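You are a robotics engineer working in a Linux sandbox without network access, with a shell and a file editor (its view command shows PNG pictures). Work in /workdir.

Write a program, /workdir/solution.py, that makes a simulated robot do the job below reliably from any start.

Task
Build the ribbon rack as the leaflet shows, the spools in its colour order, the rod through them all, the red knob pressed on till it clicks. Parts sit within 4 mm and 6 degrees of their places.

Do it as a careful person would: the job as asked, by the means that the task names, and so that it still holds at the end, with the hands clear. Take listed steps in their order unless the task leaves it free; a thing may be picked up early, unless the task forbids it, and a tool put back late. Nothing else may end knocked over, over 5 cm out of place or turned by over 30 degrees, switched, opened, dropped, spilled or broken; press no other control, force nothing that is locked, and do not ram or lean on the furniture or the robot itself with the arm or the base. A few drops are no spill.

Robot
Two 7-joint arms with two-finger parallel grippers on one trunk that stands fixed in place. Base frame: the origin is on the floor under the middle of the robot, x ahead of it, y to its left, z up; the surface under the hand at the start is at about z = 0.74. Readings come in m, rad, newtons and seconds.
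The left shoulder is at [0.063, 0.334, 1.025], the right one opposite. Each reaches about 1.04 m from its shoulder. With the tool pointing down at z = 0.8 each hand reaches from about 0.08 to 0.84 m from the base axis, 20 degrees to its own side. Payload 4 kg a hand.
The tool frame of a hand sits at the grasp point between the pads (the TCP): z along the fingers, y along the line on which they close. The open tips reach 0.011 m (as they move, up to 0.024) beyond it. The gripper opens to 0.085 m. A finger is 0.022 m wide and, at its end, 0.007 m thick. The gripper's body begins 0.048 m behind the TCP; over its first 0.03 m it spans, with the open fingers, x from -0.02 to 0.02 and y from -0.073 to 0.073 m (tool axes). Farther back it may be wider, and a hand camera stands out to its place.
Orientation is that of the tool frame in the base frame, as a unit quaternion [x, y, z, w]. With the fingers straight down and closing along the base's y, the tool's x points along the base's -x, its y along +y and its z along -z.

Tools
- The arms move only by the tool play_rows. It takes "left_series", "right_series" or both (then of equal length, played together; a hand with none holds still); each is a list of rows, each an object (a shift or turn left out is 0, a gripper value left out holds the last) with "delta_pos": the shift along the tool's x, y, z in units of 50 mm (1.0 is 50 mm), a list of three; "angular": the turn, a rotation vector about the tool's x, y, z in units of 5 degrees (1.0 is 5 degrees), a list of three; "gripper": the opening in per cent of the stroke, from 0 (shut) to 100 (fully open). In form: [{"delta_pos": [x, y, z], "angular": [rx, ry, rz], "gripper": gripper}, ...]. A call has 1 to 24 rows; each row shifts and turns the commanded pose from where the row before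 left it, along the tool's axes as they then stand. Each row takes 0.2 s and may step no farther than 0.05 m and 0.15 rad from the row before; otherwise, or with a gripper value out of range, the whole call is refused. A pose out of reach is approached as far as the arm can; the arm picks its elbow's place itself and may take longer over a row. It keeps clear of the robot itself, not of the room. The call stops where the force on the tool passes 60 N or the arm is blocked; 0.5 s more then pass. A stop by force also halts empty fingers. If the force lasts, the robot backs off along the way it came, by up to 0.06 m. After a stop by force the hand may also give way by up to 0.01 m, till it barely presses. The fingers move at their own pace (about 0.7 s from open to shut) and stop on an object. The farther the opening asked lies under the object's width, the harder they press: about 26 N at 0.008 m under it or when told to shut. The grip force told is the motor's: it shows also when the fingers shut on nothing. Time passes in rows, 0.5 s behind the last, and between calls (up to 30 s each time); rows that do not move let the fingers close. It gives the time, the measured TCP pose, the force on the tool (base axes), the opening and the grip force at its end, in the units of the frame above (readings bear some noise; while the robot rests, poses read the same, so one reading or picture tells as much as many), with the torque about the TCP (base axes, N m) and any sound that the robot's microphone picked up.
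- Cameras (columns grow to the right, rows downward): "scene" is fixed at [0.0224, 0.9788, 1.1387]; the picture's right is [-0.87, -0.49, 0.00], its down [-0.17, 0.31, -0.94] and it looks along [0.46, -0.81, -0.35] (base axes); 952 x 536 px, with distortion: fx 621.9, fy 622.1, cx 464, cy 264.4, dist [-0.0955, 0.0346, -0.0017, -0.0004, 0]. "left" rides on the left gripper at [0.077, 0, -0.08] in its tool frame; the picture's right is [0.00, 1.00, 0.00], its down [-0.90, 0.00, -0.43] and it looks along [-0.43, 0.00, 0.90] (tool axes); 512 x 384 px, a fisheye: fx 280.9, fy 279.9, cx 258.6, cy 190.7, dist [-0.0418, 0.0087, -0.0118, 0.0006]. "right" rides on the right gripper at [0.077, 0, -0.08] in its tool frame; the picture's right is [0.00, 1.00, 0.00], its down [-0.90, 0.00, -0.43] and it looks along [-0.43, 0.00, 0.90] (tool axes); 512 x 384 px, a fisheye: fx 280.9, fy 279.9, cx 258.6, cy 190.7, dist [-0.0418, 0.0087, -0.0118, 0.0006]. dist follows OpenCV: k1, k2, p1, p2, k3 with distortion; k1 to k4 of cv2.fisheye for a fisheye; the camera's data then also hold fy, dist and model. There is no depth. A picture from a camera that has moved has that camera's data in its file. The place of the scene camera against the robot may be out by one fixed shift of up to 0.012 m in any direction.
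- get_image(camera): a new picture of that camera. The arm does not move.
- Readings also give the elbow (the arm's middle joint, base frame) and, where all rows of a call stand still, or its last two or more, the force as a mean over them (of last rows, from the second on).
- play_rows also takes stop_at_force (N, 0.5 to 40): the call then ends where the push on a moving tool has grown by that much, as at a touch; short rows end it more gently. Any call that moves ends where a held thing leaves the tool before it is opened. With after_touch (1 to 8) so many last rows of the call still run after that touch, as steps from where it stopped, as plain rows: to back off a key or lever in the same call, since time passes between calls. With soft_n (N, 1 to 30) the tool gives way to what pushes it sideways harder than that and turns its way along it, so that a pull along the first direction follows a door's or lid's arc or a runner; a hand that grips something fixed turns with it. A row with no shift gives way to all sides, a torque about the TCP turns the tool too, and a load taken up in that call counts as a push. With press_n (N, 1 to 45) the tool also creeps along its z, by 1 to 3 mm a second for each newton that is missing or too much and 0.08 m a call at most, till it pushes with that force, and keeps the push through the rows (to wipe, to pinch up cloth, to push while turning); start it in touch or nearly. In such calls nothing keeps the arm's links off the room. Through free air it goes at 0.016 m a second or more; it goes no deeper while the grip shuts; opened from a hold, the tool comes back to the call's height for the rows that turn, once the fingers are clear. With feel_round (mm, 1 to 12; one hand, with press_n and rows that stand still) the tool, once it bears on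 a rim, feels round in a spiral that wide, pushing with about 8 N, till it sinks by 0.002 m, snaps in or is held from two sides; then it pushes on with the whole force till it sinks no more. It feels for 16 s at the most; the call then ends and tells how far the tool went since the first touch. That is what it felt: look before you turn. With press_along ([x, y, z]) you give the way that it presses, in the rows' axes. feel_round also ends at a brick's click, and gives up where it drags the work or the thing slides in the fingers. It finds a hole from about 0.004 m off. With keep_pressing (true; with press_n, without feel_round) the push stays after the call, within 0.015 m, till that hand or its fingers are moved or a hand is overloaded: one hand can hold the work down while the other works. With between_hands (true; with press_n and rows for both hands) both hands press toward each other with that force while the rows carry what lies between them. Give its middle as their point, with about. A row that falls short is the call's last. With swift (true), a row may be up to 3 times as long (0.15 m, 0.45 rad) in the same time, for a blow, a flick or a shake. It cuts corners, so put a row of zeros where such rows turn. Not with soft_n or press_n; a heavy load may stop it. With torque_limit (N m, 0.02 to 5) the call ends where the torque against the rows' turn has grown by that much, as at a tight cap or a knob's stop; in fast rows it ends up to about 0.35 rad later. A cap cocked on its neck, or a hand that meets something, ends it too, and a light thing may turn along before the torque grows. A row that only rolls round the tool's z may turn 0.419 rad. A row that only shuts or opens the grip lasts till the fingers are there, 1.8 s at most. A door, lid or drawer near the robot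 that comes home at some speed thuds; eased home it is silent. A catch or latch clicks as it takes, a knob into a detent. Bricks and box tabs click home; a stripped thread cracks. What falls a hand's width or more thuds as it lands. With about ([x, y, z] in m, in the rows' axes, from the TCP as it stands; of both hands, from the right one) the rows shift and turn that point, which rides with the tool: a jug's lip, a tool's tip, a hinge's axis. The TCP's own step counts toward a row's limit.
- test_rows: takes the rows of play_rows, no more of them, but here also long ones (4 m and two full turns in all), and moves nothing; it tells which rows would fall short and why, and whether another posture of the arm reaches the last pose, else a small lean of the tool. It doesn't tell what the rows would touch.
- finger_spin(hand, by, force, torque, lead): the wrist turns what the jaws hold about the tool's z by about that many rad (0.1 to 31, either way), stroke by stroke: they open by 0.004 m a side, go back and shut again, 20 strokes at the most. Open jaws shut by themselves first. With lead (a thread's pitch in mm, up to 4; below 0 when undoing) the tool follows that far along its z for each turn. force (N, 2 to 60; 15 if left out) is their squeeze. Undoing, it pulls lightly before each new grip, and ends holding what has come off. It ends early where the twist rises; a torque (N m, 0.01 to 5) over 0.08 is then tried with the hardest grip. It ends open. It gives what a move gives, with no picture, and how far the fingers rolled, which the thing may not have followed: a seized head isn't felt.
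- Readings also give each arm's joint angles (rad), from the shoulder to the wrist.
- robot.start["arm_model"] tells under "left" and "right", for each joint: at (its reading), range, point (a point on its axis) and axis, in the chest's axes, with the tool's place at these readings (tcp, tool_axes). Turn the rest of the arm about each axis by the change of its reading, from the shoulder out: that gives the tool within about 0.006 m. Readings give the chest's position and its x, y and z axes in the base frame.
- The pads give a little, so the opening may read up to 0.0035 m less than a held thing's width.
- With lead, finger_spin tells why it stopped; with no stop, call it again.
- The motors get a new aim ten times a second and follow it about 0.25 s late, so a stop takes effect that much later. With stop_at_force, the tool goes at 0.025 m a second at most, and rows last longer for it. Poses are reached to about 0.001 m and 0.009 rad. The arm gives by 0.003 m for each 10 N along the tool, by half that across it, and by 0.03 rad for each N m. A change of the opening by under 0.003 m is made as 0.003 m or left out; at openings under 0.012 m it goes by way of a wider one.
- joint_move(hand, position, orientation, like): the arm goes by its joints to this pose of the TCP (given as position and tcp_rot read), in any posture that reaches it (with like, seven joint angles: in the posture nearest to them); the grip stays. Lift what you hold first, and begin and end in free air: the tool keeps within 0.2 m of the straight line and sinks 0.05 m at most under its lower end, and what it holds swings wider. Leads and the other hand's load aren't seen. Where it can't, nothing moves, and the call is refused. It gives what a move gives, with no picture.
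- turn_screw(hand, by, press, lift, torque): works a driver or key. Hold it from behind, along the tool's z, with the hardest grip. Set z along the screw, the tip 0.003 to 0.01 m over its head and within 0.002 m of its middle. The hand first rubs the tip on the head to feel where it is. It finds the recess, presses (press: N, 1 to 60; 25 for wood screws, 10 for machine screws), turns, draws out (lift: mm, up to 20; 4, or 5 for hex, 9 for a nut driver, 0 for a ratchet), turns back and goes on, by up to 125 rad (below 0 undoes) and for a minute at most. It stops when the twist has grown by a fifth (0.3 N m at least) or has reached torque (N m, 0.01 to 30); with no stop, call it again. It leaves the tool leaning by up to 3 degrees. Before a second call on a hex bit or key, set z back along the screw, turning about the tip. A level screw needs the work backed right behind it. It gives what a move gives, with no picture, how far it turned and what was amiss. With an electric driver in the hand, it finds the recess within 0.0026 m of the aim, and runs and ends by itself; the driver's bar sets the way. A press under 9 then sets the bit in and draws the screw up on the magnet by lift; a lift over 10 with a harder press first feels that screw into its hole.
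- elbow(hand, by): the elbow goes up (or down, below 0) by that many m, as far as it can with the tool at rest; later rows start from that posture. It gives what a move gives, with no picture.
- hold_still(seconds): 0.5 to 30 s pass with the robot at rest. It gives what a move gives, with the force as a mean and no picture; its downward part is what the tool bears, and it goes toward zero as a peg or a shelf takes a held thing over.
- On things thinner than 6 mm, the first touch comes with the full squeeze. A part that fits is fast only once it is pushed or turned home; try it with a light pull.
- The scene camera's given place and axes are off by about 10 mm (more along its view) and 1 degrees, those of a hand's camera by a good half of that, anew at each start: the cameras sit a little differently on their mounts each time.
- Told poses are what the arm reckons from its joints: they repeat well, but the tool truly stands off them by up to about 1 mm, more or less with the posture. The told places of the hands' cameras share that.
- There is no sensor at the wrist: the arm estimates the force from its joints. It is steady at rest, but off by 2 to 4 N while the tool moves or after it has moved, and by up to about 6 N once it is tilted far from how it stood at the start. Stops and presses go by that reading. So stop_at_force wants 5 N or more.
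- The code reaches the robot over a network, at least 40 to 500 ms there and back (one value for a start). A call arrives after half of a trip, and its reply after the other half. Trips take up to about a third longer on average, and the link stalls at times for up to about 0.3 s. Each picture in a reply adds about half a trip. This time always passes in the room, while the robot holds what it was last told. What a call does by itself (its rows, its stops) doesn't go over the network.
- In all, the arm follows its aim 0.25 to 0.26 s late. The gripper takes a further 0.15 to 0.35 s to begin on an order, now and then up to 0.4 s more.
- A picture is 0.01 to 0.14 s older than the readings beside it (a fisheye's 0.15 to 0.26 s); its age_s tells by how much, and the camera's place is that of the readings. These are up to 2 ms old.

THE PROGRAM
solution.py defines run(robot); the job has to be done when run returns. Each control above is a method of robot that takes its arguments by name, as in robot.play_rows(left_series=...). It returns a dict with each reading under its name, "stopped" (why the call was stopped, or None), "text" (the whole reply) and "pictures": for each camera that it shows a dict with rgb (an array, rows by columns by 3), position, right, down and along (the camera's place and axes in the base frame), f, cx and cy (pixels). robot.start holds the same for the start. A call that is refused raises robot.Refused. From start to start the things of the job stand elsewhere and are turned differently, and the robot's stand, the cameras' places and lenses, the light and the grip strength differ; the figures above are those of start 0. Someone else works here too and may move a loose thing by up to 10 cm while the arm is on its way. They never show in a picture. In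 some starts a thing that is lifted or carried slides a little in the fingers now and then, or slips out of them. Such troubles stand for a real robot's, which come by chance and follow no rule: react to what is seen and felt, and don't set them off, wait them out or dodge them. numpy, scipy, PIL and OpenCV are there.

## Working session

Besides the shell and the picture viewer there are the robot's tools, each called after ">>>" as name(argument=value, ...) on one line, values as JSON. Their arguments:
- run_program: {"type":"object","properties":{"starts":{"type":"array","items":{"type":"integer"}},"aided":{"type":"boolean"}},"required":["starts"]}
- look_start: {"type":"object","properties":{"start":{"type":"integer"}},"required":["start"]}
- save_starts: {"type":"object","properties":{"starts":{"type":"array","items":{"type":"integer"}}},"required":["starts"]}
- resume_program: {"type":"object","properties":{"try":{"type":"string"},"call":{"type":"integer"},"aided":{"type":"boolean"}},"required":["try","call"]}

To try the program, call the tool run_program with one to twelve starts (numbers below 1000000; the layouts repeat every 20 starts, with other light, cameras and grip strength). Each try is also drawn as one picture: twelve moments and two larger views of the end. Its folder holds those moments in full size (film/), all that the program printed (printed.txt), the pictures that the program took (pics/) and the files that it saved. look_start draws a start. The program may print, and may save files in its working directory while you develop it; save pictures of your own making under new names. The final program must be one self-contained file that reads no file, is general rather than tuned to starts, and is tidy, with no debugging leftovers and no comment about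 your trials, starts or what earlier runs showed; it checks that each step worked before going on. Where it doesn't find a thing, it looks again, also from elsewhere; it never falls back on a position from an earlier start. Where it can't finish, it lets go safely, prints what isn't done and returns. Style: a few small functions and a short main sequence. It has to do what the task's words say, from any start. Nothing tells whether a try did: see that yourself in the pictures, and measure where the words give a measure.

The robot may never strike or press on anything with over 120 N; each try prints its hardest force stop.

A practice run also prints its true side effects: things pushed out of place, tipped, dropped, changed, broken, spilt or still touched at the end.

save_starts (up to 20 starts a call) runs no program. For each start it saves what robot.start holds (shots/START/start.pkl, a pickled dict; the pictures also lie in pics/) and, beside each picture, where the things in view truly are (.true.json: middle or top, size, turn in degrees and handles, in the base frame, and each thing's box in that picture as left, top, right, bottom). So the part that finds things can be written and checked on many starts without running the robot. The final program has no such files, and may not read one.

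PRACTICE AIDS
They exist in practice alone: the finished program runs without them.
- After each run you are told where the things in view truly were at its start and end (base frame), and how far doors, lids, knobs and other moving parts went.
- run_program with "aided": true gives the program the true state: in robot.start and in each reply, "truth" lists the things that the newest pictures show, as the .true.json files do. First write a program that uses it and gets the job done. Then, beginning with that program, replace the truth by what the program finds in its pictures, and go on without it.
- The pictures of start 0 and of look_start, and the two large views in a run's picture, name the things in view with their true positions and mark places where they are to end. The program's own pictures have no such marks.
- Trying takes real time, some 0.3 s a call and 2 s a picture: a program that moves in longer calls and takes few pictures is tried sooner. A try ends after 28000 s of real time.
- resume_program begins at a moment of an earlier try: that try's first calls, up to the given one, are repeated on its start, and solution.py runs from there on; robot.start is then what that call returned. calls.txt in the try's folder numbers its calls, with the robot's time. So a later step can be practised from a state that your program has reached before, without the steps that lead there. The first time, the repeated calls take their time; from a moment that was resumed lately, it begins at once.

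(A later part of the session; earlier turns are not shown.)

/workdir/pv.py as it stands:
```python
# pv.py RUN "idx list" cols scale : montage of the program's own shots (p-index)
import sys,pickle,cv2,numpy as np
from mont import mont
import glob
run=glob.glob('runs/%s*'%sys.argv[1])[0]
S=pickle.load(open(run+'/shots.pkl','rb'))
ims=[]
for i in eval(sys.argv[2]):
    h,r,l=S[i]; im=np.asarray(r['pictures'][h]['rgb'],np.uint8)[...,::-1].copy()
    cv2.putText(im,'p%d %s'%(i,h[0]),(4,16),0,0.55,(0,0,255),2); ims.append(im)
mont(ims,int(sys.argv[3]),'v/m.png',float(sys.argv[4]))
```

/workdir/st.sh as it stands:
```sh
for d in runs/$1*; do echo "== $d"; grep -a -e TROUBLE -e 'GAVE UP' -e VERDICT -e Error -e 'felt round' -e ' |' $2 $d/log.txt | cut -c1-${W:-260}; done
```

```bash
cd /workdir; sh st.sh 011
```

```text
== runs/011_start0
#108 p24 TROUBLE left end the left hand did not get where it should |
#110 p25 |rack end [439, 281, 817] y-96.0 t1
#441 p83 VERDICT 606.20 ['snap420'] rac:1.1 gui:0.3 rac:0.5 gui:0.3 pin:0.7 ora:0.7 yel:0.9 gre:0.8 blu:1.6 pur:1.7 spo:1.6 red:0.5 |
== runs/011_start3
#373 p77 TROUBLE knob the base is not where it was |red end kno [541, 33, 783] y124.0 t90
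#375 p78 |red end kno [541, 33, 861] y125.0 t90
#378 p79 TROUBLE knob the base is not where it was |red end kno [542, 34, 783] y-94.0 t89
#380 p80 |red end kno [541, 34, 861] y-95.0 t89
#383 p81 TROUBLE knob the base is not where it was |red end kno [541, 33, 783] y-98.0 t88
#385 p82 |red end kno [541, 33, 860] y-98.0 t88
#385 p82 GAVE UP knob
#391 p84 VERDICT 569.90 ['thud, thud390'] rac:306.3 gui:303.4 rac:918.7 gui:387.6 pin:350.1 ora:381.3 yel:412.4 gre:624.3 blu:771.7 pur:895.6 spo:379.7 red:289.2 |rack end [428, 470, 989] y180.0 t23; guide bar [238, 327, 692] y-153.0 t106; rack end [22, 655, 1
== runs/011_start6
#15 p5 TROUBLE the pictures of the base do not agree |rack base [469, 56, 754] y-98.0 t0
#119 p30 felt round [3.51 1.92 1.04 -0.28 0.28 -0.23]
#218 p46 TROUBLE green spool it did not go in |rack base [469, 57, 754] y-99.0 t0; green spool [467, 46, 798] y-176.0 t90
#220 p47 |rack base [469, 57, 754] y-99.0 t0; green spool [467, 45, 872] y-178.0 t90
#413 p85 TROUBLE knob the base is not where it was |rack base [469, 59, 754] y-100.0 t0; red end kno [445, -85, 784] y142.0 t90
#415 p86 |rack base [469, 59, 754] y-100.0 t0; red end kno [446, -85, 861] y140.0 t90
#418 p87 TROUBLE knob the base is not where it was |rack base [469, 59, 754] y-100.0 t0; red end kno [445, -86, 783] y-103.0 t88
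#420 p88 |rack base [469, 59, 754] y-100.0 t0; red end kno [446, -86, 861] y-102.0 t88
#423 p89 TROUBLE knob the base is not where it was |rack base [469, 59, 754] y-100.0 t0; red end kno [445, -86, 784] y-99.0 t88
#425 p90 |rack base [469, 59, 754] y-100.0 t0; red end kno [445, -86, 861] y-99.0 t88
#425 p90 GAVE UP knob
#431 p92 VERDICT 627.00 [] rac:296.7 gui:241.9 rac:692.0 gui:338.9 pin:307.6 ora:325.3 yel:345.1 gre:369.2 blu:408.2 pur:456.8 spo:355.4 red:292.5 |rack base [469, 59, 754] y-100.0 t0; rack end [463, 349, 1002] y180.0 t24; guide bar [349, 298, 758] y-140.0 t87
== runs/011_start7
#108 p24 felt round [0.44 -0.6 1.11 -0.05 0.05 0.17]
#309 p56 TROUBLE near bar it slipped out of the fingers |
#314 p58 |
#366 p70 TROUBLE rod it does not go through |rack base [549, 50, 754] y-71.0 t0; spool rod [469, 281, 781] y29.0 t91
#368 p71 |rack base [549, 50, 754] y-71.0 t0; spool rod [469, 281, 866] y31.0 t91
#396 p81 TROUBLE rod the base is not where it was |rack base [549, 50, 754] y-71.0 t0; spool rod [469, 281, 781] y11.0 t89
#398 p82 |rack base [549, 50, 754] y-71.0 t0; spool rod [469, 281, 868] y11.0 t89
#413 p87 TROUBLE rod it does not go through |rack base [553, 39, 754] y-71.0 t0; spool rod [474, 270, 781] y33.0 t91
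#415 p88 |rack base [553, 39, 754] y-71.0 t0; spool rod [474, 270, 865] y34.0 t91
#415 p88 GAVE UP rod
#421 p90 VERDICT 497.90 [] rac:1.3 gui:1.2 rac:0.3 gui:1.1 pin:1.6 ora:1.5 yel:1.4 gre:0.9 blu:0.5 pur:1.7 spo:388.4 red:228.2 |rack base [553, 39, 754] y-71.0 t0; spool rod [381, 331, 981] y-15.0 t108
```

```bash
cd /workdir && ls && cat build.sh st.sh && wc -l src/*.py dev.py dbg.py pv.py
```

```text
build.sh
cal0.py
col.py
core.py
dbg.py
dev.py
fing.pkl
geo.py
ik.py
lay.py
lib0.py
m003.npy
meas.py
mont.py
pics
pv.py
res.py
runs
shots
solution.py
src
st.sh
start0
t1.py
t2.py
t3.py
t4.py
t5.py
t6.py
v
cd /workdir; cat src/[a-z]_*.py > core.py; echo "def log(*a): pass" >> core.py
[ "$1" = dev ] && cat src/[a-z]_*.py $2 dev.py > solution.py
[ "$1" = final ] && cat src/[a-z]_*.py | grep -v '^ *log(' > solution.py
exit 0
for d in runs/$1*; do echo "== $d"; grep -a -e TROUBLE -e 'GAVE UP' -e VERDICT -e Error -e 'felt round' -e ' |' $2 $d/log.txt | cut -c1-${W:-260}; done
  125 src/a_geometry.py
   32 src/b_parts.py
  203 src/c_vision.py
  131 src/d_hand.py
  334 src/e_task.py
   65 dev.py
   57 dbg.py
   11 pv.py
  958 total
```

```bash
cd /workdir && cat src/a_geometry.py src/b_parts.py
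```

```text
"""Builds the ribbon rack: ends, spools, guide bars, rod and knob, in the leaflet's order.

Lengths are in mm, angles in degrees, poses are 4x4 matrices in the robot's base frame.
In every part's own frame y runs along the rod (positive to the left) and z is up.
"""
import functools
import itertools

import cv2
import numpy as np
from scipy.ndimage import gaussian_filter1d
from scipy.spatial import ConvexHull
from scipy.spatial.transform import Rotation

TABLE = 740.0
UP = np.array([0.0, 0.0, 1.0])


# ---------------------------------------------------------------- poses

def shift(x=0.0, y=0.0, z=0.0):
    pose = np.eye(4)
    pose[:3, 3] = x, y, z
    return pose


def turn(x=0.0, y=0.0, z=0.0):
    pose = np.eye(4)
    pose[:3, :3] = cv2.Rodrigues(np.radians([x, y, z]))[0]
    return pose


def nudge(six):
    return shift(*six[:3]) @ turn(*six[3:6])


def nudged(pose, six):
    """The pose shifted along the base's axes and turned about them, round its own origin."""
    return shift(*(pose[:3, 3] + six[:3])) @ turn(*six[3:6]) @ shift(*-pose[:3, 3]) @ pose


def between(a, b):
    return np.linalg.solve(a, b)


def offset(a, b):
    """Shift and rotation vector of pose b in the axes of pose a."""
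    pose = between(a, b)
    return np.r_[pose[:3, 3], Rotation.from_matrix(pose[:3, :3]).as_rotvec(degrees=True)]


def carry(pose, points):
    return np.asarray(points, float) @ pose[:3, :3].T + pose[:3, 3]


def unit(vectors):
    return vectors / (np.linalg.norm(vectors, axis=-1, keepdims=True) + 1e-12)


def wrap(angle, period=360.0):
    return (angle + period / 2) % period - period / 2


def heading(pose):
    """How far the pose's y axis is turned from the base's, seen from above."""
    return np.degrees(np.arctan2(-pose[0, 1], pose[1, 1]))


def pointing_down(position, yaw, lean=0.0):
    """Tool pose with its camera on the right (yaw 90), far (180) or left (270) side."""
    return shift(*position) @ turn(z=yaw) @ turn(y=180 - lean)


# ---------------------------------------------------------------- shapes

def box(xs, ys, zs):
    return np.array(list(itertools.product(xs, ys, zs)), float)


def plate(outline, half):
    return np.array([(x, y, z) for x, z in outline for y in (-half, half)], float)


def lathe(*rings, sides=24):
    angles = np.linspace(0, 2 * np.pi, sides, endpoint=False)
    return np.array([(r * np.cos(a), y, r * np.sin(a)) for y, r in rings for a in angles])


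class Shape:
    """Convex solids in one colour, and maybe some of card, with points strung along their edges."""

    def __init__(self, colour, solids, card=(), spacing=2.0, floor=-np.inf):
        self.colour, self.solids = colour, [*solids, *card]
        self.colours = [colour] * len(solids) + ["card"] * len(card)
        self.corners = np.vstack(self.solids)
        self.radius = np.linalg.norm(self.corners, axis=1).max()
        self.planes, edges = [], []
        for solid in self.solids:
            hull = ConvexHull(solid)
            self.planes.append(np.unique(hull.equations.round(6), axis=0))
            for face, k in itertools.product(range(len(hull.simplices)), range(3)):
                other = hull.neighbors[face, k]
                one, two = hull.equations[[face, other], :3]
                if other > face and one @ two < 0.9999:
                    a, b = solid[np.delete(hull.simplices[face], k)]
                    count = max(1, int(np.linalg.norm(b - a) / spacing))
                    edges += [(a + (b - a) * (i + 0.5) / count, unit(b - a), one, two) for i in range(count)]
        self.points, self.tangents, *self.sides = np.array([e for e in edges if e[0][2] > floor]).transpose(1, 0, 2)

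    def depths(self, pose, eye, rays):
        """How far each ray runs before it meets each of the solids."""
        eye, rays = (eye - pose[:3, 3]) @ pose[:3, :3], rays @ pose[:3, :3]
        depths = np.full((len(self.solids), len(rays)), np.inf)
        near = np.flatnonzero(eye @ eye - (rays @ eye) ** 2 < self.radius ** 2)
        for depth, planes in zip(depths, self.planes) if len(near) else ():
            slope = rays[near] @ planes[:, :3].T + 1e-12
            reach = -(planes[:, :3] @ eye + planes[:, 3]) / slope
            enter = np.where(slope < 0, reach, 0).max(axis=1)
            depth[near] = np.where(enter < np.where(slope > 0, reach, np.inf).min(axis=1), enter, np.inf)
        return depths

    def gap(self, pose, points):
        """About how far each point lies outside the shape."""
        points = (points - pose[:3, 3]) @ pose[:3, :3]
        return np.min([(points @ p[:, :3].T + p[:, 3]).max(axis=1) for p in self.planes], axis=0)


def mirrored(solids, axes):
    return solids + [solid * axes for solid in solids]


BASE = Shape("wood", [box((-62, 62), (-112, 112), (-14, 0)), box((-25, 25), (-88, 88), (0, 15))], spacing=3, floor=-1)
END = Shape("wood", [plate([(-37, -26), (37, -26), (37, 4), (26, 30), (13, 38), (-13, 38), (-26, 30), (-37, 4)], 5),
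                     box((-20, 20), (-5, 5), (-38, -20)), box((-58, 58), (-5, 5), (-26, -8))]
            + mirrored([box((30, 46), (-5, 5), (-20, 4)), box((52, 58), (-5, 5), (-20, 4))], (-1, 1, 1)))
BAR = Shape("walnut", [box((-2.5, 2.5), (-106, 106), (-1, 11)), box((-2.5, 2.5), (-90, 90), (-11, -1))], spacing=1.5)
ROD = Shape("wood", [lathe((-121, 2.7), (-116.5, 5.5), (100, 5.5)), lathe((97, 13), (119, 13), (121, 11))])
KNOB = Shape("red", [lathe((-12, 9.5), (-8.5, 13), (12, 13))], spacing=1.5)
ORDER = ("pink", "orange", "yellow", "green", "blue", "purple")
SPOOLS = {colour: Shape(colour, [lathe((-11, 28.3), (11, 28.3), sides=48)],
                        mirrored([lathe((11, 29), (12, 29), sides=48)], (1, -1, 1)), 1.8) for colour in ORDER}


def fingertip(width):
    """How far the fingertips reach beyond the TCP at this opening."""
    return np.sqrt(57.15 ** 2 - (width / 2 - 5.2) ** 2) - 33.1


@functools.lru_cache(maxsize=None)
def gripper(width):
    tip, y = fingertip(width), width / 2
    pad = box((-10.6, 10.6), (y, y + 7), (tip - 37, tip))
    back = np.vstack([box((-7, 11.5), (y + 2, y + 8), (tip - 37, tip - 1)), box((7,), (y + 12,), (tip - 2,)),
                      box((-8, 9), (y + 17,), (tip - 38,))])
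    link = np.vstack([box((-20.5, 20.5), (y + 1, y + 14), (tip - 38,)), box((-14, 14), (y + 32,), (tip - 45,)),
                      box((-21, 21), (6, 70), (-80,))])
    return Shape("black", mirrored([pad, back, link], (1, -1, 1)), spacing=6)
```

```bash
cd /workdir && cat src/c_vision.py
```

```text
# ---------------------------------------------------------------- seeing

# Hue, its half range, and the range of saturation, once the table is balanced to grey.
COLOURS = {"wood": (33, 7, 0.28, 0.72), "walnut": (18, 10, 0.2, 0.62), "red": (3, 9, 0.52, 1),
           "pink": (344, 12, 0.22, 0.7), "orange": (22, 7, 0.62, 1), "yellow": (47, 8, 0.5, 1),
           "green": (135, 30, 0.25, 1), "blue": (218, 16, 0.36, 1), "purple": (281, 25, 0.22, 1),
           "card": (36, 20, 0.08, 0.32)}


def sample(image, pixels):
    pixels = pixels.astype(np.float32)
    return cv2.remap(image, pixels[..., 0], pixels[..., 1], cv2.INTER_LINEAR)


class View:
    """One picture of a hand's fisheye camera, with the place that it was taken from."""

    def __init__(self, picture, correction, tool, width):
        axes = np.c_[picture["right"], picture["down"], picture["along"]]
        self.told = shift(*1000 * np.asarray(picture["position"]))
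        self.told[:3, :3] = Rotation.from_matrix(axes).as_matrix()
        self.camera, self.tool = self.told @ correction, tool
        self.gripper = [(gripper(round(width)), tool)]
        self.focal = np.array([picture["f"], picture["fy"]])
        self.centre = np.array([picture["cx"], picture["cy"]])
        self.lens = np.r_[np.asarray(picture["dist"])[3::-1], 1.0]
        rgb = np.asarray(picture["rgb"], np.float32) + 1
        flat = cv2.blur(rgb, (5, 5))[::4, ::4].reshape(-1, 3)
        grey = flat[(flat.min(axis=1) > np.maximum(50, 0.8 * flat.max(axis=1))) & (flat.max(axis=1) < 250)]
        cast = np.median(grey / grey.mean(axis=1, keepdims=True), axis=0) if len(grey) > 100 else 1.0
        self.rgb = rgb / np.float32(cast)
        self.hsv = cv2.cvtColor(cv2.GaussianBlur(self.rgb, (0, 0), 0.7), cv2.COLOR_RGB2HSV)
        self.masks = {}

    def mask(self, colour):
        if colour not in self.masks:
            hue, saturation, value = self.hsv.transpose(2, 0, 1)
            middle, half, low, high = COLOURS[colour]
            found = (abs(wrap(hue - middle)) < half) & (saturation > low) & (saturation <= high)
            found &= value * saturation > 8
            self.masks[colour] = found.astype(np.float32)
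        return self.masks[colour]

    def pixels(self, points, camera=None):
        camera = self.camera if camera is None else camera
        local = (points - camera[:3, 3]) @ camera[:3, :3]
        angle = np.arctan2(np.linalg.norm(local[..., :2], axis=-1), local[..., 2])
        bent = angle * np.polyval(self.lens, np.minimum(angle, 1.15) ** 2)
        return unit(local[..., :2]) * bent[..., None] * self.focal + self.centre

    def shows(self, pixels):
        size = np.array(self.rgb.shape[1::-1])
        inside = np.all((pixels > 4) & (pixels < size - 5), axis=-1)
        return inside & (np.linalg.norm((pixels - self.centre) / self.focal, axis=-1) < 0.93)


def outline(view, camera, shape, pose, others):
    """The shape's edge points at which its colour is seen to end, their pixels and outward normals."""
    eye = camera[:3, 3]
    sight = unit((eye - pose[:3, 3]) @ pose[:3, :3] - shape.points)
    one, two = ((side * sight).sum(axis=1) for side in shape.sides)
    rounded = (shape.sides[0] * shape.sides[1]).sum(axis=1) > 0.9
    keep = np.where(rounded, one * two < 0, np.maximum(one, two) > 0.15)
    keep &= view.shows(view.pixels(carry(pose, shape.points), camera))
    points, tangents = carry(pose, shape.points[keep]), shape.tangents[keep] @ pose[:3, :3].T
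    distance = np.linalg.norm(points - eye, axis=1)
    step = unit(np.cross(points - eye, tangents)) * distance[:, None] / view.focal[0]
    rays = np.vstack([unit(points + k * step - eye) for k in (-2.5, -0.2, 0.2, 2.5)])
    things = [(shape, pose)] + others
    depths = np.vstack([np.full((1, len(rays)), 1e6)] + [s.depths(p, eye, rays) for s, p in things])
    first = depths.argmin(axis=0).reshape(4, -1)
    colours = np.array([""] + [colour for s, _ in things for colour in s.colours])[first]
    hidden = (first > len(shape.solids)) & (depths.min(axis=0).reshape(4, -1) < distance)
    rank = ((first > 0) & (first <= len(shape.solids))) * (1 + (colours == shape.colour))
    seen = (colours[0] == colours[1]) & (colours[1] != colours[2]) & (colours[2] == colours[3])
    seen &= (rank[1] != rank[2]) & ~hidden.any(axis=0)
    pixels = view.pixels(points, camera)
    normals = unit(view.pixels(points + 0.1 * tangents, camera) - pixels)[:, ::-1] * (1, -1)
    outward = view.pixels(points + np.sign(rank[1] - rank[2])[:, None] * step, camera) - pixels
    normals *= np.sign((normals * outward).sum(axis=1))[:, None]
    return shape.points[keep][seen], pixels[seen], normals[seen], np.where(rank[1] > rank[2], *colours[1:3])[seen]


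def find_edges(view, pixels, normals, colours, reach):
    """How many pixels along each normal its colour ends, and whether it does."""
    if not len(pixels):
        return np.zeros(0), np.zeros(0, bool)
    steps, rows = np.arange(-reach - 4, reach + 4.1, 0.5), np.arange(len(pixels))
    lines = pixels[:, None] + steps[:, None] * normals[:, None]
    inside = sum(sample(view.mask(colour), lines) * (colours == colour)[:, None] for colour in set(colours))
    ending = -gaussian_filter1d(inside, 2.5, order=1, mode="nearest")
    rough = (ending * np.exp(-0.3 * (steps / reach) ** 2)).argmax(axis=1)
    beyond = steps - steps[rough, None]
    light = 255 * (sample(view.rgb, lines) / 255) ** 2.2
    contrast = unit((light * (-np.sign(beyond) * (abs(beyond) < 2.6))[..., None]).sum(axis=1))
    contrast[colours == "wood"] = 1, 0, -1
    slope = -gaussian_filter1d((light * contrast[:, None]).sum(axis=2), 1.5, order=1, mode="nearest")
    peak = np.where(abs(beyond) <= 1.5, slope, -np.inf).argmax(axis=1).clip(1, len(steps) - 2)
    before, top, after = (slope[rows, peak + k] for k in (-1, 0, 1))
    where = steps[peak] + (0.25 * (after - before) / np.maximum(2 * top - before - after, 1e-6)).clip(-0.5, 0.5)
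    return where, (ending[rows, rough] > 0.09) & (top > 0.1) & (abs(where) <= reach)


def fit(model, spread, reaches):
    """Finds the parameters, near zero by their spread, that lay the model's outlines on the pictures' edges.

    model(parameters) lists (view, camera pose, shape, its pose, other shapes with their poses).
    Returns the parameters, and for each entry how many outline points matched and were expected.
    """
    spread = np.asarray(spread, float)
    x = np.zeros(len(spread))
    for reach in reaches:
        matches, expected = [], []
        for view, camera, shape, pose, others in model(x * spread):
            points, pixels, normals, colours = outline(view, camera, shape, pose, others)
            where, good = find_edges(view, pixels, normals, colours, reach)
            matches.append((points[good], (pixels + where[:, None] * normals)[good], normals[good]))
            expected.append(len(points))

        def misses(x):
            return [((view.pixels(carry(pose, points), camera) - edges) * normals).sum(axis=1)
                    for (view, camera, _, pose, _), (points, edges, normals) in zip(model(x * spread), matches)]

        miss = np.concatenate(misses(x))
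        slopes = np.array([(np.concatenate(misses(x + d)) - miss) / 1e-3 for d in 1e-3 * np.eye(len(x))])
        step = np.zeros(len(x))
        for scale in np.linspace(reach, max(0.4, reach / 5), 6):
            weights = 1 / (1 + ((miss + step @ slopes) / scale) ** 2) ** 2
            step = -np.linalg.solve((slopes * weights) @ slopes.T + np.eye(len(x)), (slopes * weights) @ miss + x)
        x = x + step
    return x * spread, np.array([(abs(miss) < 1.2).sum() for miss in misses(x)]), np.array(expected)


def refine(view, shape, pose, others, spread=(8, 8, 0.3, 0.1, 0.1, 5), reaches=(10, 5, 3, 2)):
    """The shape's pose fitted to one picture, and the share of its outline that was found there."""
    x, matched, expected = fit(lambda x: [(view, view.camera, shape, nudged(pose, x), others + view.gripper)],
                               spread, reaches)
    return nudged(pose, x), matched[0] / max(expected[0], 20)


class Plan:
    """A picture laid out on a level plane over the table, one pixel to the mm."""
    SIZE = (1000, 640)

    def __init__(self, view):
        self.view, self.eye = view, view.camera[:3, 3]
        self.origin = np.array([180.0, self.eye[1] - self.SIZE[0] / 2, TABLE + 15])
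        ys, xs = np.indices(self.SIZE, np.float32)[:, ::4, ::4]
        coarse = view.pixels(self.origin + np.dstack([xs + 1.5, ys + 1.5, 0 * xs]))
        self.pixels = cv2.resize(coarse, self.SIZE[::-1])

    def shadow(self, things, corner=(0, 0), size=SIZE):
        image = np.zeros(size, np.uint8)
        for shape, pose in things:
            solids = sorted(zip(shape.solids, shape.colours), key=lambda s: -np.linalg.norm(carry(pose, s[0]).mean(axis=0) - self.eye))
            for solid, colour in solids:
                rays = carry(pose, solid) - self.eye
                flat = self.eye - self.origin + rays * (self.origin[2] - self.eye[2]) / np.minimum(rays[:, 2:], -5)
                cv2.fillConvexPoly(image, cv2.convexHull(np.int32(np.round(flat[:, :2] - corner))), int(colour == shape.colour))
        return image

    def patches(self, colour, others):
        """The patches of a colour that no known part accounts for, each in a window of its own."""
        known = cv2.dilate(self.shadow([o for o in others if o[0].colour == colour]), np.ones((9, 9)))
        mask = np.uint8(sample(self.view.mask(colour), self.pixels) > 0.5) & ~known
        mask = cv2.morphologyEx(mask, cv2.MORPH_OPEN, np.ones((3, 3)))
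        mask = cv2.morphologyEx(mask, cv2.MORPH_CLOSE, np.ones((7, 7)))
        count, labels, stats, _ = cv2.connectedComponentsWithStats(mask)
        for label in range(1, count):
            x, y, width, height, area = stats[label]
            if area > 200 and max(width, height) < 330:
                yield np.pad(np.uint8(labels[y:y + height, x:x + width] == label), 90), np.array([x - 90, y - 90])

    def cover(self, shape, attitude, patch, corner):
        """Slides the shape onto the patch. Returns how well they overlap, and its pose."""
        middle, place = spread_of(patch)[0], self.origin[:2] + corner + spread_of(patch)[0]
        for _ in range(3):
            pose = shift(*place) @ attitude
            drawn = self.shadow([(shape, pose)], corner, patch.shape)
            place = place + 0.95 * (middle - spread_of(drawn)[0])
        return cv2.countNonZero(drawn & patch) / cv2.countNonZero(drawn | patch), pose


def spread_of(patch):
    """The middle of a patch and the direction of its length."""
    m = cv2.moments(patch, True)
    angle = np.degrees(np.arctan2(2 * m["mu11"], m["mu20"] - m["mu02"])) / 2
    return np.array([m["m10"], m["m01"]]) / max(m["m00"], 1), angle


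def search(view, shape, attitudes, others):
    """All places in the picture where the shape seems to lie in one of these attitudes, best first."""
    plan, found = Plan(view), []
    for patch, corner in plan.patches(shape.colour, others):
        yaws = spread_of(patch)[1] + np.arange(0, 360, 90 if shape.radius > 100 else 15)
        tries = [plan.cover(shape, turn(z=yaw) @ attitude, patch, corner) for attitude in attitudes for yaw in yaws]
        overlap, pose = max(tries, key=lambda t: t[0])
        if overlap > 0.25:
            pose, share = refine(view, shape, pose, others, (8, 8, 2, 0.3, 0.3, 5), (5, 3, 2, 2))
            found.append((overlap, share, pose))
    return sorted(found, key=lambda f: -f[0] - f[1])
```

```bash
cd /workdir && cat src/d_hand.py
```

```text
# ---------------------------------------------------------------- moving

class Trouble(Exception):
    """A step did not turn out as it should."""


class Hand:
    """One arm with its gripper and camera."""

    def __init__(self, robot, side, readings):
        self.robot, self.side, self.readings = robot, side, readings
        self.sign = 1 if side == "left" else -1
        self.shoulder = np.array([62.0, 334.0 * self.sign, 1025.0])
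        self.correction = np.eye(4)
        self.aim = self.pose
        self.load = None

    @property
    def pose(self):
        pose = shift(*1000 * np.asarray(self.readings[self.side + "_position"]))
        pose[:3, :3] = Rotation.from_quat(self.readings[self.side + "_tcp_rot"]).as_matrix()
        return pose

    @property
    def position(self):
        return self.pose[:3, 3]

    @property
    def width(self):
        return 1000 * self.readings[self.side + "_grip_width"]

    @property
    def force(self):
        return np.asarray(self.readings[self.side + "_contact_force"])

    def span(self, pose):
        """How far from the shoulder the wrist would be with the tool at this pose."""
        return np.linalg.norm(carry(pose, (0, 0, -310)) - self.shoulder)

    def eased(self, pose):
        """The pose, leant as far as it takes for the arm to reach it with ease."""
        across = unit(np.cross(pose[:3, 3] - self.shoulder, UP))
        for _ in range(20):
            pose = nudged(pose, np.r_[0, 0, 0, 2 * across * np.sign(self.span(pose) - np.clip(self.span(pose), 290, 700))])
        return pose

    def look(self):
        picture = self.robot.get_image(camera=self.side)["pictures"][self.side]
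        return View(picture, self.correction, self.pose, self.width)

    def play(self, poses, opening=None, **options):
        """Goes through the poses, one to a row. Returns whether a touch that was asked for stopped it."""
        for first in range(0, len(poses), 24):
            rows = []
            for pose in poses[first:first + 24]:
                step, self.aim = offset(self.aim, pose).round(5), pose
                rows.append({"delta_pos": (step[:3] / 50).tolist(), "angular": (step[3:] / 5).tolist()})
            if opening is not None:
                rows[0]["gripper"] = float(np.clip(opening / 0.85, 0, 100))
            self.readings.update(self.robot.play_rows(**{self.side + "_series": rows}, **options))
            stop = self.readings["stopped"]
            if stop or "press_n" in options:
                self.aim = shift(*self.position - self.aim[:3, 3]) @ self.aim if options else self.pose
            if self.load and self.width < self.load.width - 3:
                self.load = None
                raise Trouble("it slipped out of the fingers")
            if stop and not options:
                raise Trouble(stop)
            if stop:
                return True
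        return False

    def grip(self, opening):
        self.load = None
        self.play([self.aim], opening)

    def slide(self, by, pace=30.0, **options):
        """Shifts the tool without turning it, which keeps its orientation exactly."""
        count = max(1, int(np.ceil(np.linalg.norm(by) / pace)))
        return self.play([shift(*np.asarray(by) * (i + 1) / count) @ self.aim for i in range(count)], **options)

    def feel(self, by, force=7.0):
        """Shifts the tool slowly till it touches something."""
        return self.slide(by, 2.5 if np.linalg.norm(by) < 40 else 5.0, stop_at_force=force)

    def rise(self, height):
        if self.position[2] < height - 3:
            self.slide((height - self.position[2]) * UP, 20)

    def settle(self, position, within=0.3):
        for _ in range(6):
            miss = position - self.position
            if np.linalg.norm(miss) < within:
                return
            self.slide(miss * (1 if np.linalg.norm(miss) > 1 else 0.7), 15)
            self.confirm(self.aim)

    def confirm(self, target):
        miss = offset(target, self.pose)
        if np.linalg.norm(miss[:3]) > 4 or np.linalg.norm(miss[3:]) > 2:
            self.aim = self.pose
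            raise Trouble(f"the {self.side} hand did not get where it should")

    def move(self, target, opening=None, spin=None):
        """Goes straight to a pose. The wrist turns by way of yaw 180, clear of its stops."""
        start = self.aim = shift(*self.position - self.aim[:3, 3]) @ self.aim
        spin = heading(target) % 360 - heading(start) % 360 if spin is None else spin
        rest = offset(nudged(start, [0, 0, 0, 0, 0, spin]), target)[3:]
        way = target[:3, 3] - start[:3, 3]
        count = int(max(np.linalg.norm(way) / (25 if self.load else 40), (abs(spin) + np.linalg.norm(rest)) / 8)) + 1
        self.play([nudged(start, np.r_[way, 0, 0, spin] * k) @ turn(*rest * k)
                   for k in np.arange(1, count + 1) / count], opening)
        self.confirm(target)

    def align(self, target, within):
        """Goes to a pose, and comes at it anew till it is turned right to within these angles about x, y and z."""
        self.move(target)
        for slack in np.linspace(1, 2, 12):
            miss = offset(target, self.pose)
            if np.all(abs(target[:3, :3] @ miss[3:]) < slack * np.asarray(within)):
                return
            self.aim = target @ nudge(0.3 * miss)
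            self.play([target @ turn(z=1.5), target])

    def unwind(self, position):
        """Turns the wrist to the middle of its range."""
        way = self.sign * np.sign(self.readings[self.side + "_joint angles"][6])
        spin = wrap(180 - heading(self.aim) - 90 * way) + 90 * way
        self.move(pointing_down(position, 180), 85, spin)
```

```bash
cd /workdir && cat src/e_task.py
```

```text
# ---------------------------------------------------------------- the work

DECK, AXLE = TABLE + 14, 29.5


class Part:
    def __init__(self, name, shape, hand, stored, grasp, width, place):
        self.name, self.shape, self.hand, self.stored = name, shape, hand, stored
        self.grasp, self.width, self.place = grasp, width, place
        self.pose = self.grip = None
        self.done = False


def pinch(point, yaw, width, depth, lean=0.0):
    """The tool pose whose fingertips reach this far past the point."""
    return pointing_down(point, yaw, lean) @ shift(z=depth - fingertip(width))


def level(pose, period=180.0):
    return shift(*pose[:3, 3]) @ turn(z=wrap(heading(pose), period))


class Bench:
    def __init__(self, robot):
        readings = dict(robot.start)
        self.left, self.right = left, right = Hand(robot, "left", readings), Hand(robot, "right", readings)
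        self.base = None
        self.ends = [Part(f"{side} end", END, left, 44, pinch((0, 0, 38), 180, 10, 33), 10, shift(0, y, 26))
                     for side, y in (("right", -96), ("left", 96))]
        self.spools = [Part(f"{colour} spool", SPOOLS[colour], right, 35, pinch((0, 0, 0), 270, 58, 12), 58,
                            shift(0, 72.5 - 29 * i, AXLE)) for i, colour in enumerate(ORDER)]
        self.bars = [Part(f"{side} bar", BAR, left, 17, pinch((0, 16, 11), 270, 5, 14), 5, shift(x, 0, 19))
                     for side, x in (("far", 49), ("near", -49))]
        self.rod = Part("rod", ROD, left, 24, pinch((0, 113, 0), 270, 26, 10, 20), 26, shift(0, 4, AXLE))
        self.knob = Part("knob", KNOB, right, 25, pinch((0, -3, 0), 270, 26, 4.5, -5), 26, shift(0, -115, AXLE))
        self.parts = self.ends + self.spools + self.bars + [self.rod, self.knob]

    def other(self, hand):
        return self.right if hand is self.left else self.left

    def where(self, part):
        if part.hand.load is part:
            return part.hand.pose @ part.grip
        return self.base @ part.place if part.done else part.pose

    def things(self, but=None):
        things = [(p.shape, self.where(p)) for p in self.parts if p is not but and p.pose is not None]
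        return things + ([(BASE, self.base)] if but is not BASE and self.base is not None else [])

    def park(self, hand):
        y = 80 if self.base is None else self.base[1, 3]
        target = hand.eased(pointing_down((490, y + 290 * hand.sign, TABLE + 290), 180))
        if np.linalg.norm(offset(target, hand.pose)) > 15:
            hand.rise(TABLE + 160)
            hand.move(target, None if hand.load else 85)

    def rack(self):
        return [(BASE, np.eye(4))] + [(p.shape, p.place) for p in self.parts if p.done]

    def rack_model(self, view, camera, base, colour=None):
        rack = [(shape, base @ place) for shape, place in self.rack()]
        around = [(p.shape, self.where(p)) for p in self.parts if p.pose is not None and not p.done]
        around += [(gripper(round(hand.width)), hand.pose) for hand in (self.left, self.right)] + view.gripper
        return [(view, camera, *piece, rack[:i] + rack[i + 1:] + around)
                for i, piece in enumerate(rack) if colour in (None, piece[0].colour)]


def calibrate(bench, hand):
    views = [hand.look()]
    base = level(search(views[0], BASE, [shift(z=DECK)], [])[0][2])
    base[2, 3] = DECK
    bench.base = base
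    bench.park(bench.other(hand))
    for yaw, x, y, z in ((180, 0, -70 * hand.sign, 170), (110, -20, -30, 150), (180, -60, 50 * hand.sign, 75), (270, 40, 0, 130), (270, -60, 40, 150)):
        hand.move(hand.eased(pointing_down(base[:3, 3] + (x, y, z), yaw)))
        views.append(hand.look())

    def model(x):
        return [(v, shift(*x[12 + 3 * i:15 + 3 * i]) @ v.told @ nudge(x), BASE, nudged(base, x[6:]), v.gripper)
                for i, v in enumerate(views)]

    x, matched, expected = fit(model, [6, 6, 6, 0.7, 0.7, 0.7, 9, 9, 0.05, 0.05, 0.05, 3] + [0.3] * 3 * len(views),
                               (25, 20, 12, 6, 3, 2, 2))
    log('calib', hand.side, x[:6], matched, expected - matched, nudged(base, x[6:]))
    bench.park(hand)
    if np.any(matched < 0.7 * expected):
        raise Trouble("the pictures of the base do not agree")
    hand.correction, bench.base = nudge(x), level(nudged(base, x[6:]))


def survey(bench, hand):
    view = hand.look()
    for shape, parts in itertools.groupby([p for p in bench.parts if p.hand is hand and not p.done], lambda p: p.shape):
        parts = list(parts)
        for part in parts:
            part.pose = None
        found = search(view, shape, [shift(z=TABLE + parts[0].stored)], bench.things())[:len(parts)]
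        found.sort(key=lambda f: f[2][1, 3] if shape is END else -f[2][0, 3])
        for part, (overlap, share, pose) in zip(parts, found):
            pose[2, 3] = TABLE + part.stored
            part.pose = level(pose, 360 if shape is ROD else 90 if shape is KNOB else 180)
            log('survey', part.name, overlap, share, part.pose)


def sight_base(bench, hand):
    """Finds the rack anew. Returns how far it has moved."""
    view = hand.look()
    x, matched, expected = fit(lambda x: bench.rack_model(view, view.camera, nudged(bench.base, x)),
                               (10, 10, 0.03, 0.03, 0.03, 3), (25, 12, 6, 3, 2, 2))
    log('base', hand.side, matched.sum(), expected.sum(), x[[0, 1, 5]], nudged(bench.base, x))
    if matched.sum() < 0.5 * expected.sum():
        raise Trouble("the base is not where it was")
    bench.base = level(nudged(bench.base, x))
    return np.linalg.norm(x[:2])


def pick(bench, part):
    hand = part.hand
    if part.pose is None:
        raise Trouble("it was not found")
    if part in bench.spools:
        grasps = [pinch((0, 0, 0), 270, 58, 12, lean) for lean in (0, -10, -20, -30)]
        part.grasp = next(g for g in grasps if hand.span(shift(z=70) @ bench.base @ part.place @ g) < 715)
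    hand.rise(TABLE + 130)
    opening = part.width + (14 if part.width > 20 else 22)
    above = shift(z=max(60, TABLE + 125 - (part.pose @ part.grasp)[2, 3]))
    hand.move(above @ part.pose @ part.grasp, 85)
    for height in (45, 0):
        pose, share = refine(hand.look(), part.shape, part.pose, bench.things(part))
        log('pick', part.name, share, offset(part.pose, pose)[[0, 1, 5]], pose)
        if share < 0.6:
            raise Trouble("it is not where it was")
        part.pose = level(pose, 360)
        if height:
            hand.move(shift(z=height) @ part.pose @ part.grasp, opening)
    target = (part.pose @ part.grasp)[:3, 3]
    hand.settle(target + 42 * UP, 0.5)
    if hand.feel(target - hand.position):
        raise Trouble("something is in the fingers' way")
    hand.grip(0)
    log('gripped', hand.width, offset(part.pose @ part.grasp, hand.pose))
    if abs(hand.width - part.width) > 1.5:
        hand.grip(opening)
        raise Trouble("the fingers did not close on it")
    hand.load, part.grip = part, np.linalg.inv(part.grasp)
    hand.slide(20 * UP, 8)


def measure(bench, part, *lookouts):
    """Finds how the part sits in the fingers and where the base stands, in the same pictures."""
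    hand, helper = part.hand, bench.other(part.hand)
    views = [hand.look()]
    for lookout in lookouts:
        helper.move(helper.eased(pointing_down(carry(bench.base, lookout), 180)), 85)
        views.append(helper.look())
    around, tool = bench.things(part) + views[0].gripper, hand.pose

    def model(x):
        cameras = [shift(*x[12 + 3 * i:15 + 3 * i]) @ view.camera for i, view in enumerate(views)]
        return ([(v, c, part.shape, tool @ nudge(x) @ part.grip, around + v.gripper) for v, c in zip(views, cameras)]
                + [e for v, c in zip(views, cameras) for e in bench.rack_model(v, c, nudged(bench.base, x[6:]), "wood")])

    spread = [3, 0.6, 3, 0.3, 4, 1, 5, 5, 0.03, 0.03, 0.03, 3, 0, 0, 0] + [0.7, 0.7, 0.5] * len(lookouts)
    x, matched, expected = fit(model, spread, (12, 8, 5, 3, 2, 2))
    log('measure', part.name, x[:6], x[[6, 7, 11]], matched, expected, hand.pose @ nudge(x) @ part.grip)
    part_share, base_share = np.add.reduceat(matched, [0, len(views)]) / np.add.reduceat(expected, [0, len(views)]).clip(1)
    if part_share < 0.45:
        raise Trouble("it has shifted in the fingers")
    part.grip = nudge(x) @ part.grip
    if base_share < 0.5:
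        raise Trouble("the base is not where it was")
    bench.base = level(nudged(bench.base, x[6:]))


def tool_for(bench, part, away=(0, 0, 0)):
    return bench.base @ shift(*away) @ part.place @ np.linalg.inv(part.grip)


def astray(bench, part):
    """How far the part is from its place, in the rack's axes."""
    return offset(bench.base @ part.place, bench.where(part))


def bring(bench, part, away, point=(0, 0, 0)):
    """Shifts the held part till this point of it lies so far from its place."""
    hand = part.hand
    hand.settle(hand.position + carry(bench.base @ shift(*away) @ part.place, point) - carry(bench.where(part), point))


def convey(bench, part, away):
    target = tool_for(bench, part, away)
    part.hand.rise(target[2, 3])
    part.hand.move(target)


def lower(bench, part, clear):
    hand = part.hand
    bring(bench, part, (0, 0, clear))
    stop = hand.feel(-(clear + 3) * UP)
    log('down', stop, astray(bench, part))
    if astray(bench, part)[2] > 6 and part.shape is END:
        hand.play([hand.aim] * 2, press_n=8, feel_round=3)
        log('felt round', astray(bench, part))
    if astray(bench, part)[2] > 6:
        raise Trouble("it did not go in")
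    hand.grip(part.width + 7)
    part.pose = bench.base @ part.place
    hand.slide(55 * UP, 15)
    pose, share = refine(hand.look(), part.shape, part.pose, bench.things(part), (2, 2, 2, 2, 2, 2), (6, 3, 2))
    log('placed', part.name, part.pose, share, offset(part.pose, pose))
    part.done = True


def seat_end(bench, end):
    bench.park(bench.right)
    convey(bench, end, (0, 150 - end.place[1, 3], 45))
    measure(bench, end, (-20, -50, 150))
    bench.park(bench.right)
    convey(bench, end, (0, 0, 45))
    end.hand.align(tool_for(bench, end, (0, 0, 32)), (0.4, 0.4, 0.3))
    bring(bench, end, (-22, 0, 32))
    sight_base(bench, end.hand)
    bring(bench, end, (0, 0, 32))
    lower(bench, end, 16)


def seat_spool(bench, spool):
    bench.park(bench.left)
    convey(bench, spool, (0, 0, 70))
    measure(bench, spool)
    spool.hand.align(tool_for(bench, spool, (0, 0, 70)), (1, 1, 1))
    lower(bench, spool, 25)


def seat_bar(bench, bar):
    bench.park(bench.right)
    convey(bench, bar, (0, 0, 65))
    measure(bench, bar, (bar.place[0, 3] + 30, -170, 150))
    bar.hand.align(tool_for(bench, bar, (0, 0, 40)), (0.3, 1, 0.15))
    lower(bench, bar, 26)


def thread_rod(bench, rod):
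    hand = rod.hand
    convey(bench, rod, (0, 250, 20))
    measure(bench, rod, (45, -30, 110), (-100, -30, 130))
    hand.align(tool_for(bench, rod, (0, 240, 0)), (0.2, 2, 0.2))
    bring(bench, rod, (0, 224, 0), (0, -121, 0))
    sight_base(bench, bench.right)
    try:
        for y in (204, 180, 150, 120, 90, 60, 35, 14, 0):
            stop = hand.feel(bench.base[:3, 1] * (y - astray(bench, rod)[1]))
            log('rod', stop, astray(bench, rod), bench.where(rod))
            if sight_base(bench, bench.right) > 5:
                raise Trouble("it does not go through")
    except Trouble:
        hand.slide(bench.where(rod)[:3, 1] * (240 - astray(bench, rod)[1]), 8)
        raise
    rod.done = True


def press_knob(bench, knob):
    hand, hands = knob.hand, (bench.right, bench.left)
    convey(bench, knob, (0, -32, 45))
    hand.align(tool_for(bench, knob, (0, -32, 0)), (1, 1, 1))
    measure(bench, knob)
    hand.align(tool_for(bench, knob, (0, -30, 0)), (1, 1, 1))
    bring(bench, knob, (0, -22, 0), (0, 12, 0))
    along = bench.base[:3, 1]
    hand.feel(28 * along)
    log('knob', astray(bench, knob), bench.where(knob))
    clicked = False
    for pusher in hands * 25:
        pusher.slide(-2 * pusher.sign * along)
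        squeeze = (bench.left.force - bench.right.force) @ along / 2
        if clicked or squeeze > 34:
            break
        clicked = any(sound in hand.readings["text"] for sound in ("snap", "click"))
    log('pressed', clicked, squeeze, astray(bench, knob), bench.where(knob))
    for puller in hands * 25:
        puller.slide(np.clip(squeeze / 2, 2, 6) * puller.sign * along)
        squeeze = (bench.left.force - bench.right.force) @ along / 2
        if squeeze < -5:
            break
    log('pulled', squeeze, astray(bench, knob), bench.where(knob))
    for hand in hands:
        hand.slide(-2.5 * hand.sign * along)
    for hand in hands:
        hand.grip(40)
    knob.done = clicked


def attempt(bench, part, put):
    for _ in range(3):
        try:
            if part.hand.load is not part:
                pick(bench, part)
            return put(bench, part)
        except Trouble as trouble:
            log('TROUBLE', part.name, trouble, 'TRUTH')
            part.hand.rise(TABLE + 140)
            part.hand.look()
            if not part.hand.load:
                bench.park(part.hand)
                survey(bench, part.hand)
            log('TRUTH')
    raise Trouble(part.name)


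def run(robot):
    bench = Bench(robot)
    for hand in (bench.right, bench.left):
        hand.unwind((490, 80 + 290 * hand.sign, TABLE + 320))
    for hand in (bench.right, bench.left):
        for _ in range(3):
            try:
                calibrate(bench, hand)
                break
            except Trouble as trouble:
                log('TROUBLE', trouble, 'TRUTH')
        survey(bench, hand)
    try:
        for parts, put in ((bench.ends, seat_end), (bench.spools, seat_spool), (bench.bars, seat_bar),
                           ([bench.rod], thread_rod), ([bench.knob], press_knob)):
            for part in parts:
                attempt(bench, part, put)
    except Trouble as trouble:
        log('GAVE UP', trouble)
    for hand in (bench.right, bench.left):
        bench.park(hand)
        hand.look()
    log('VERDICT')
```

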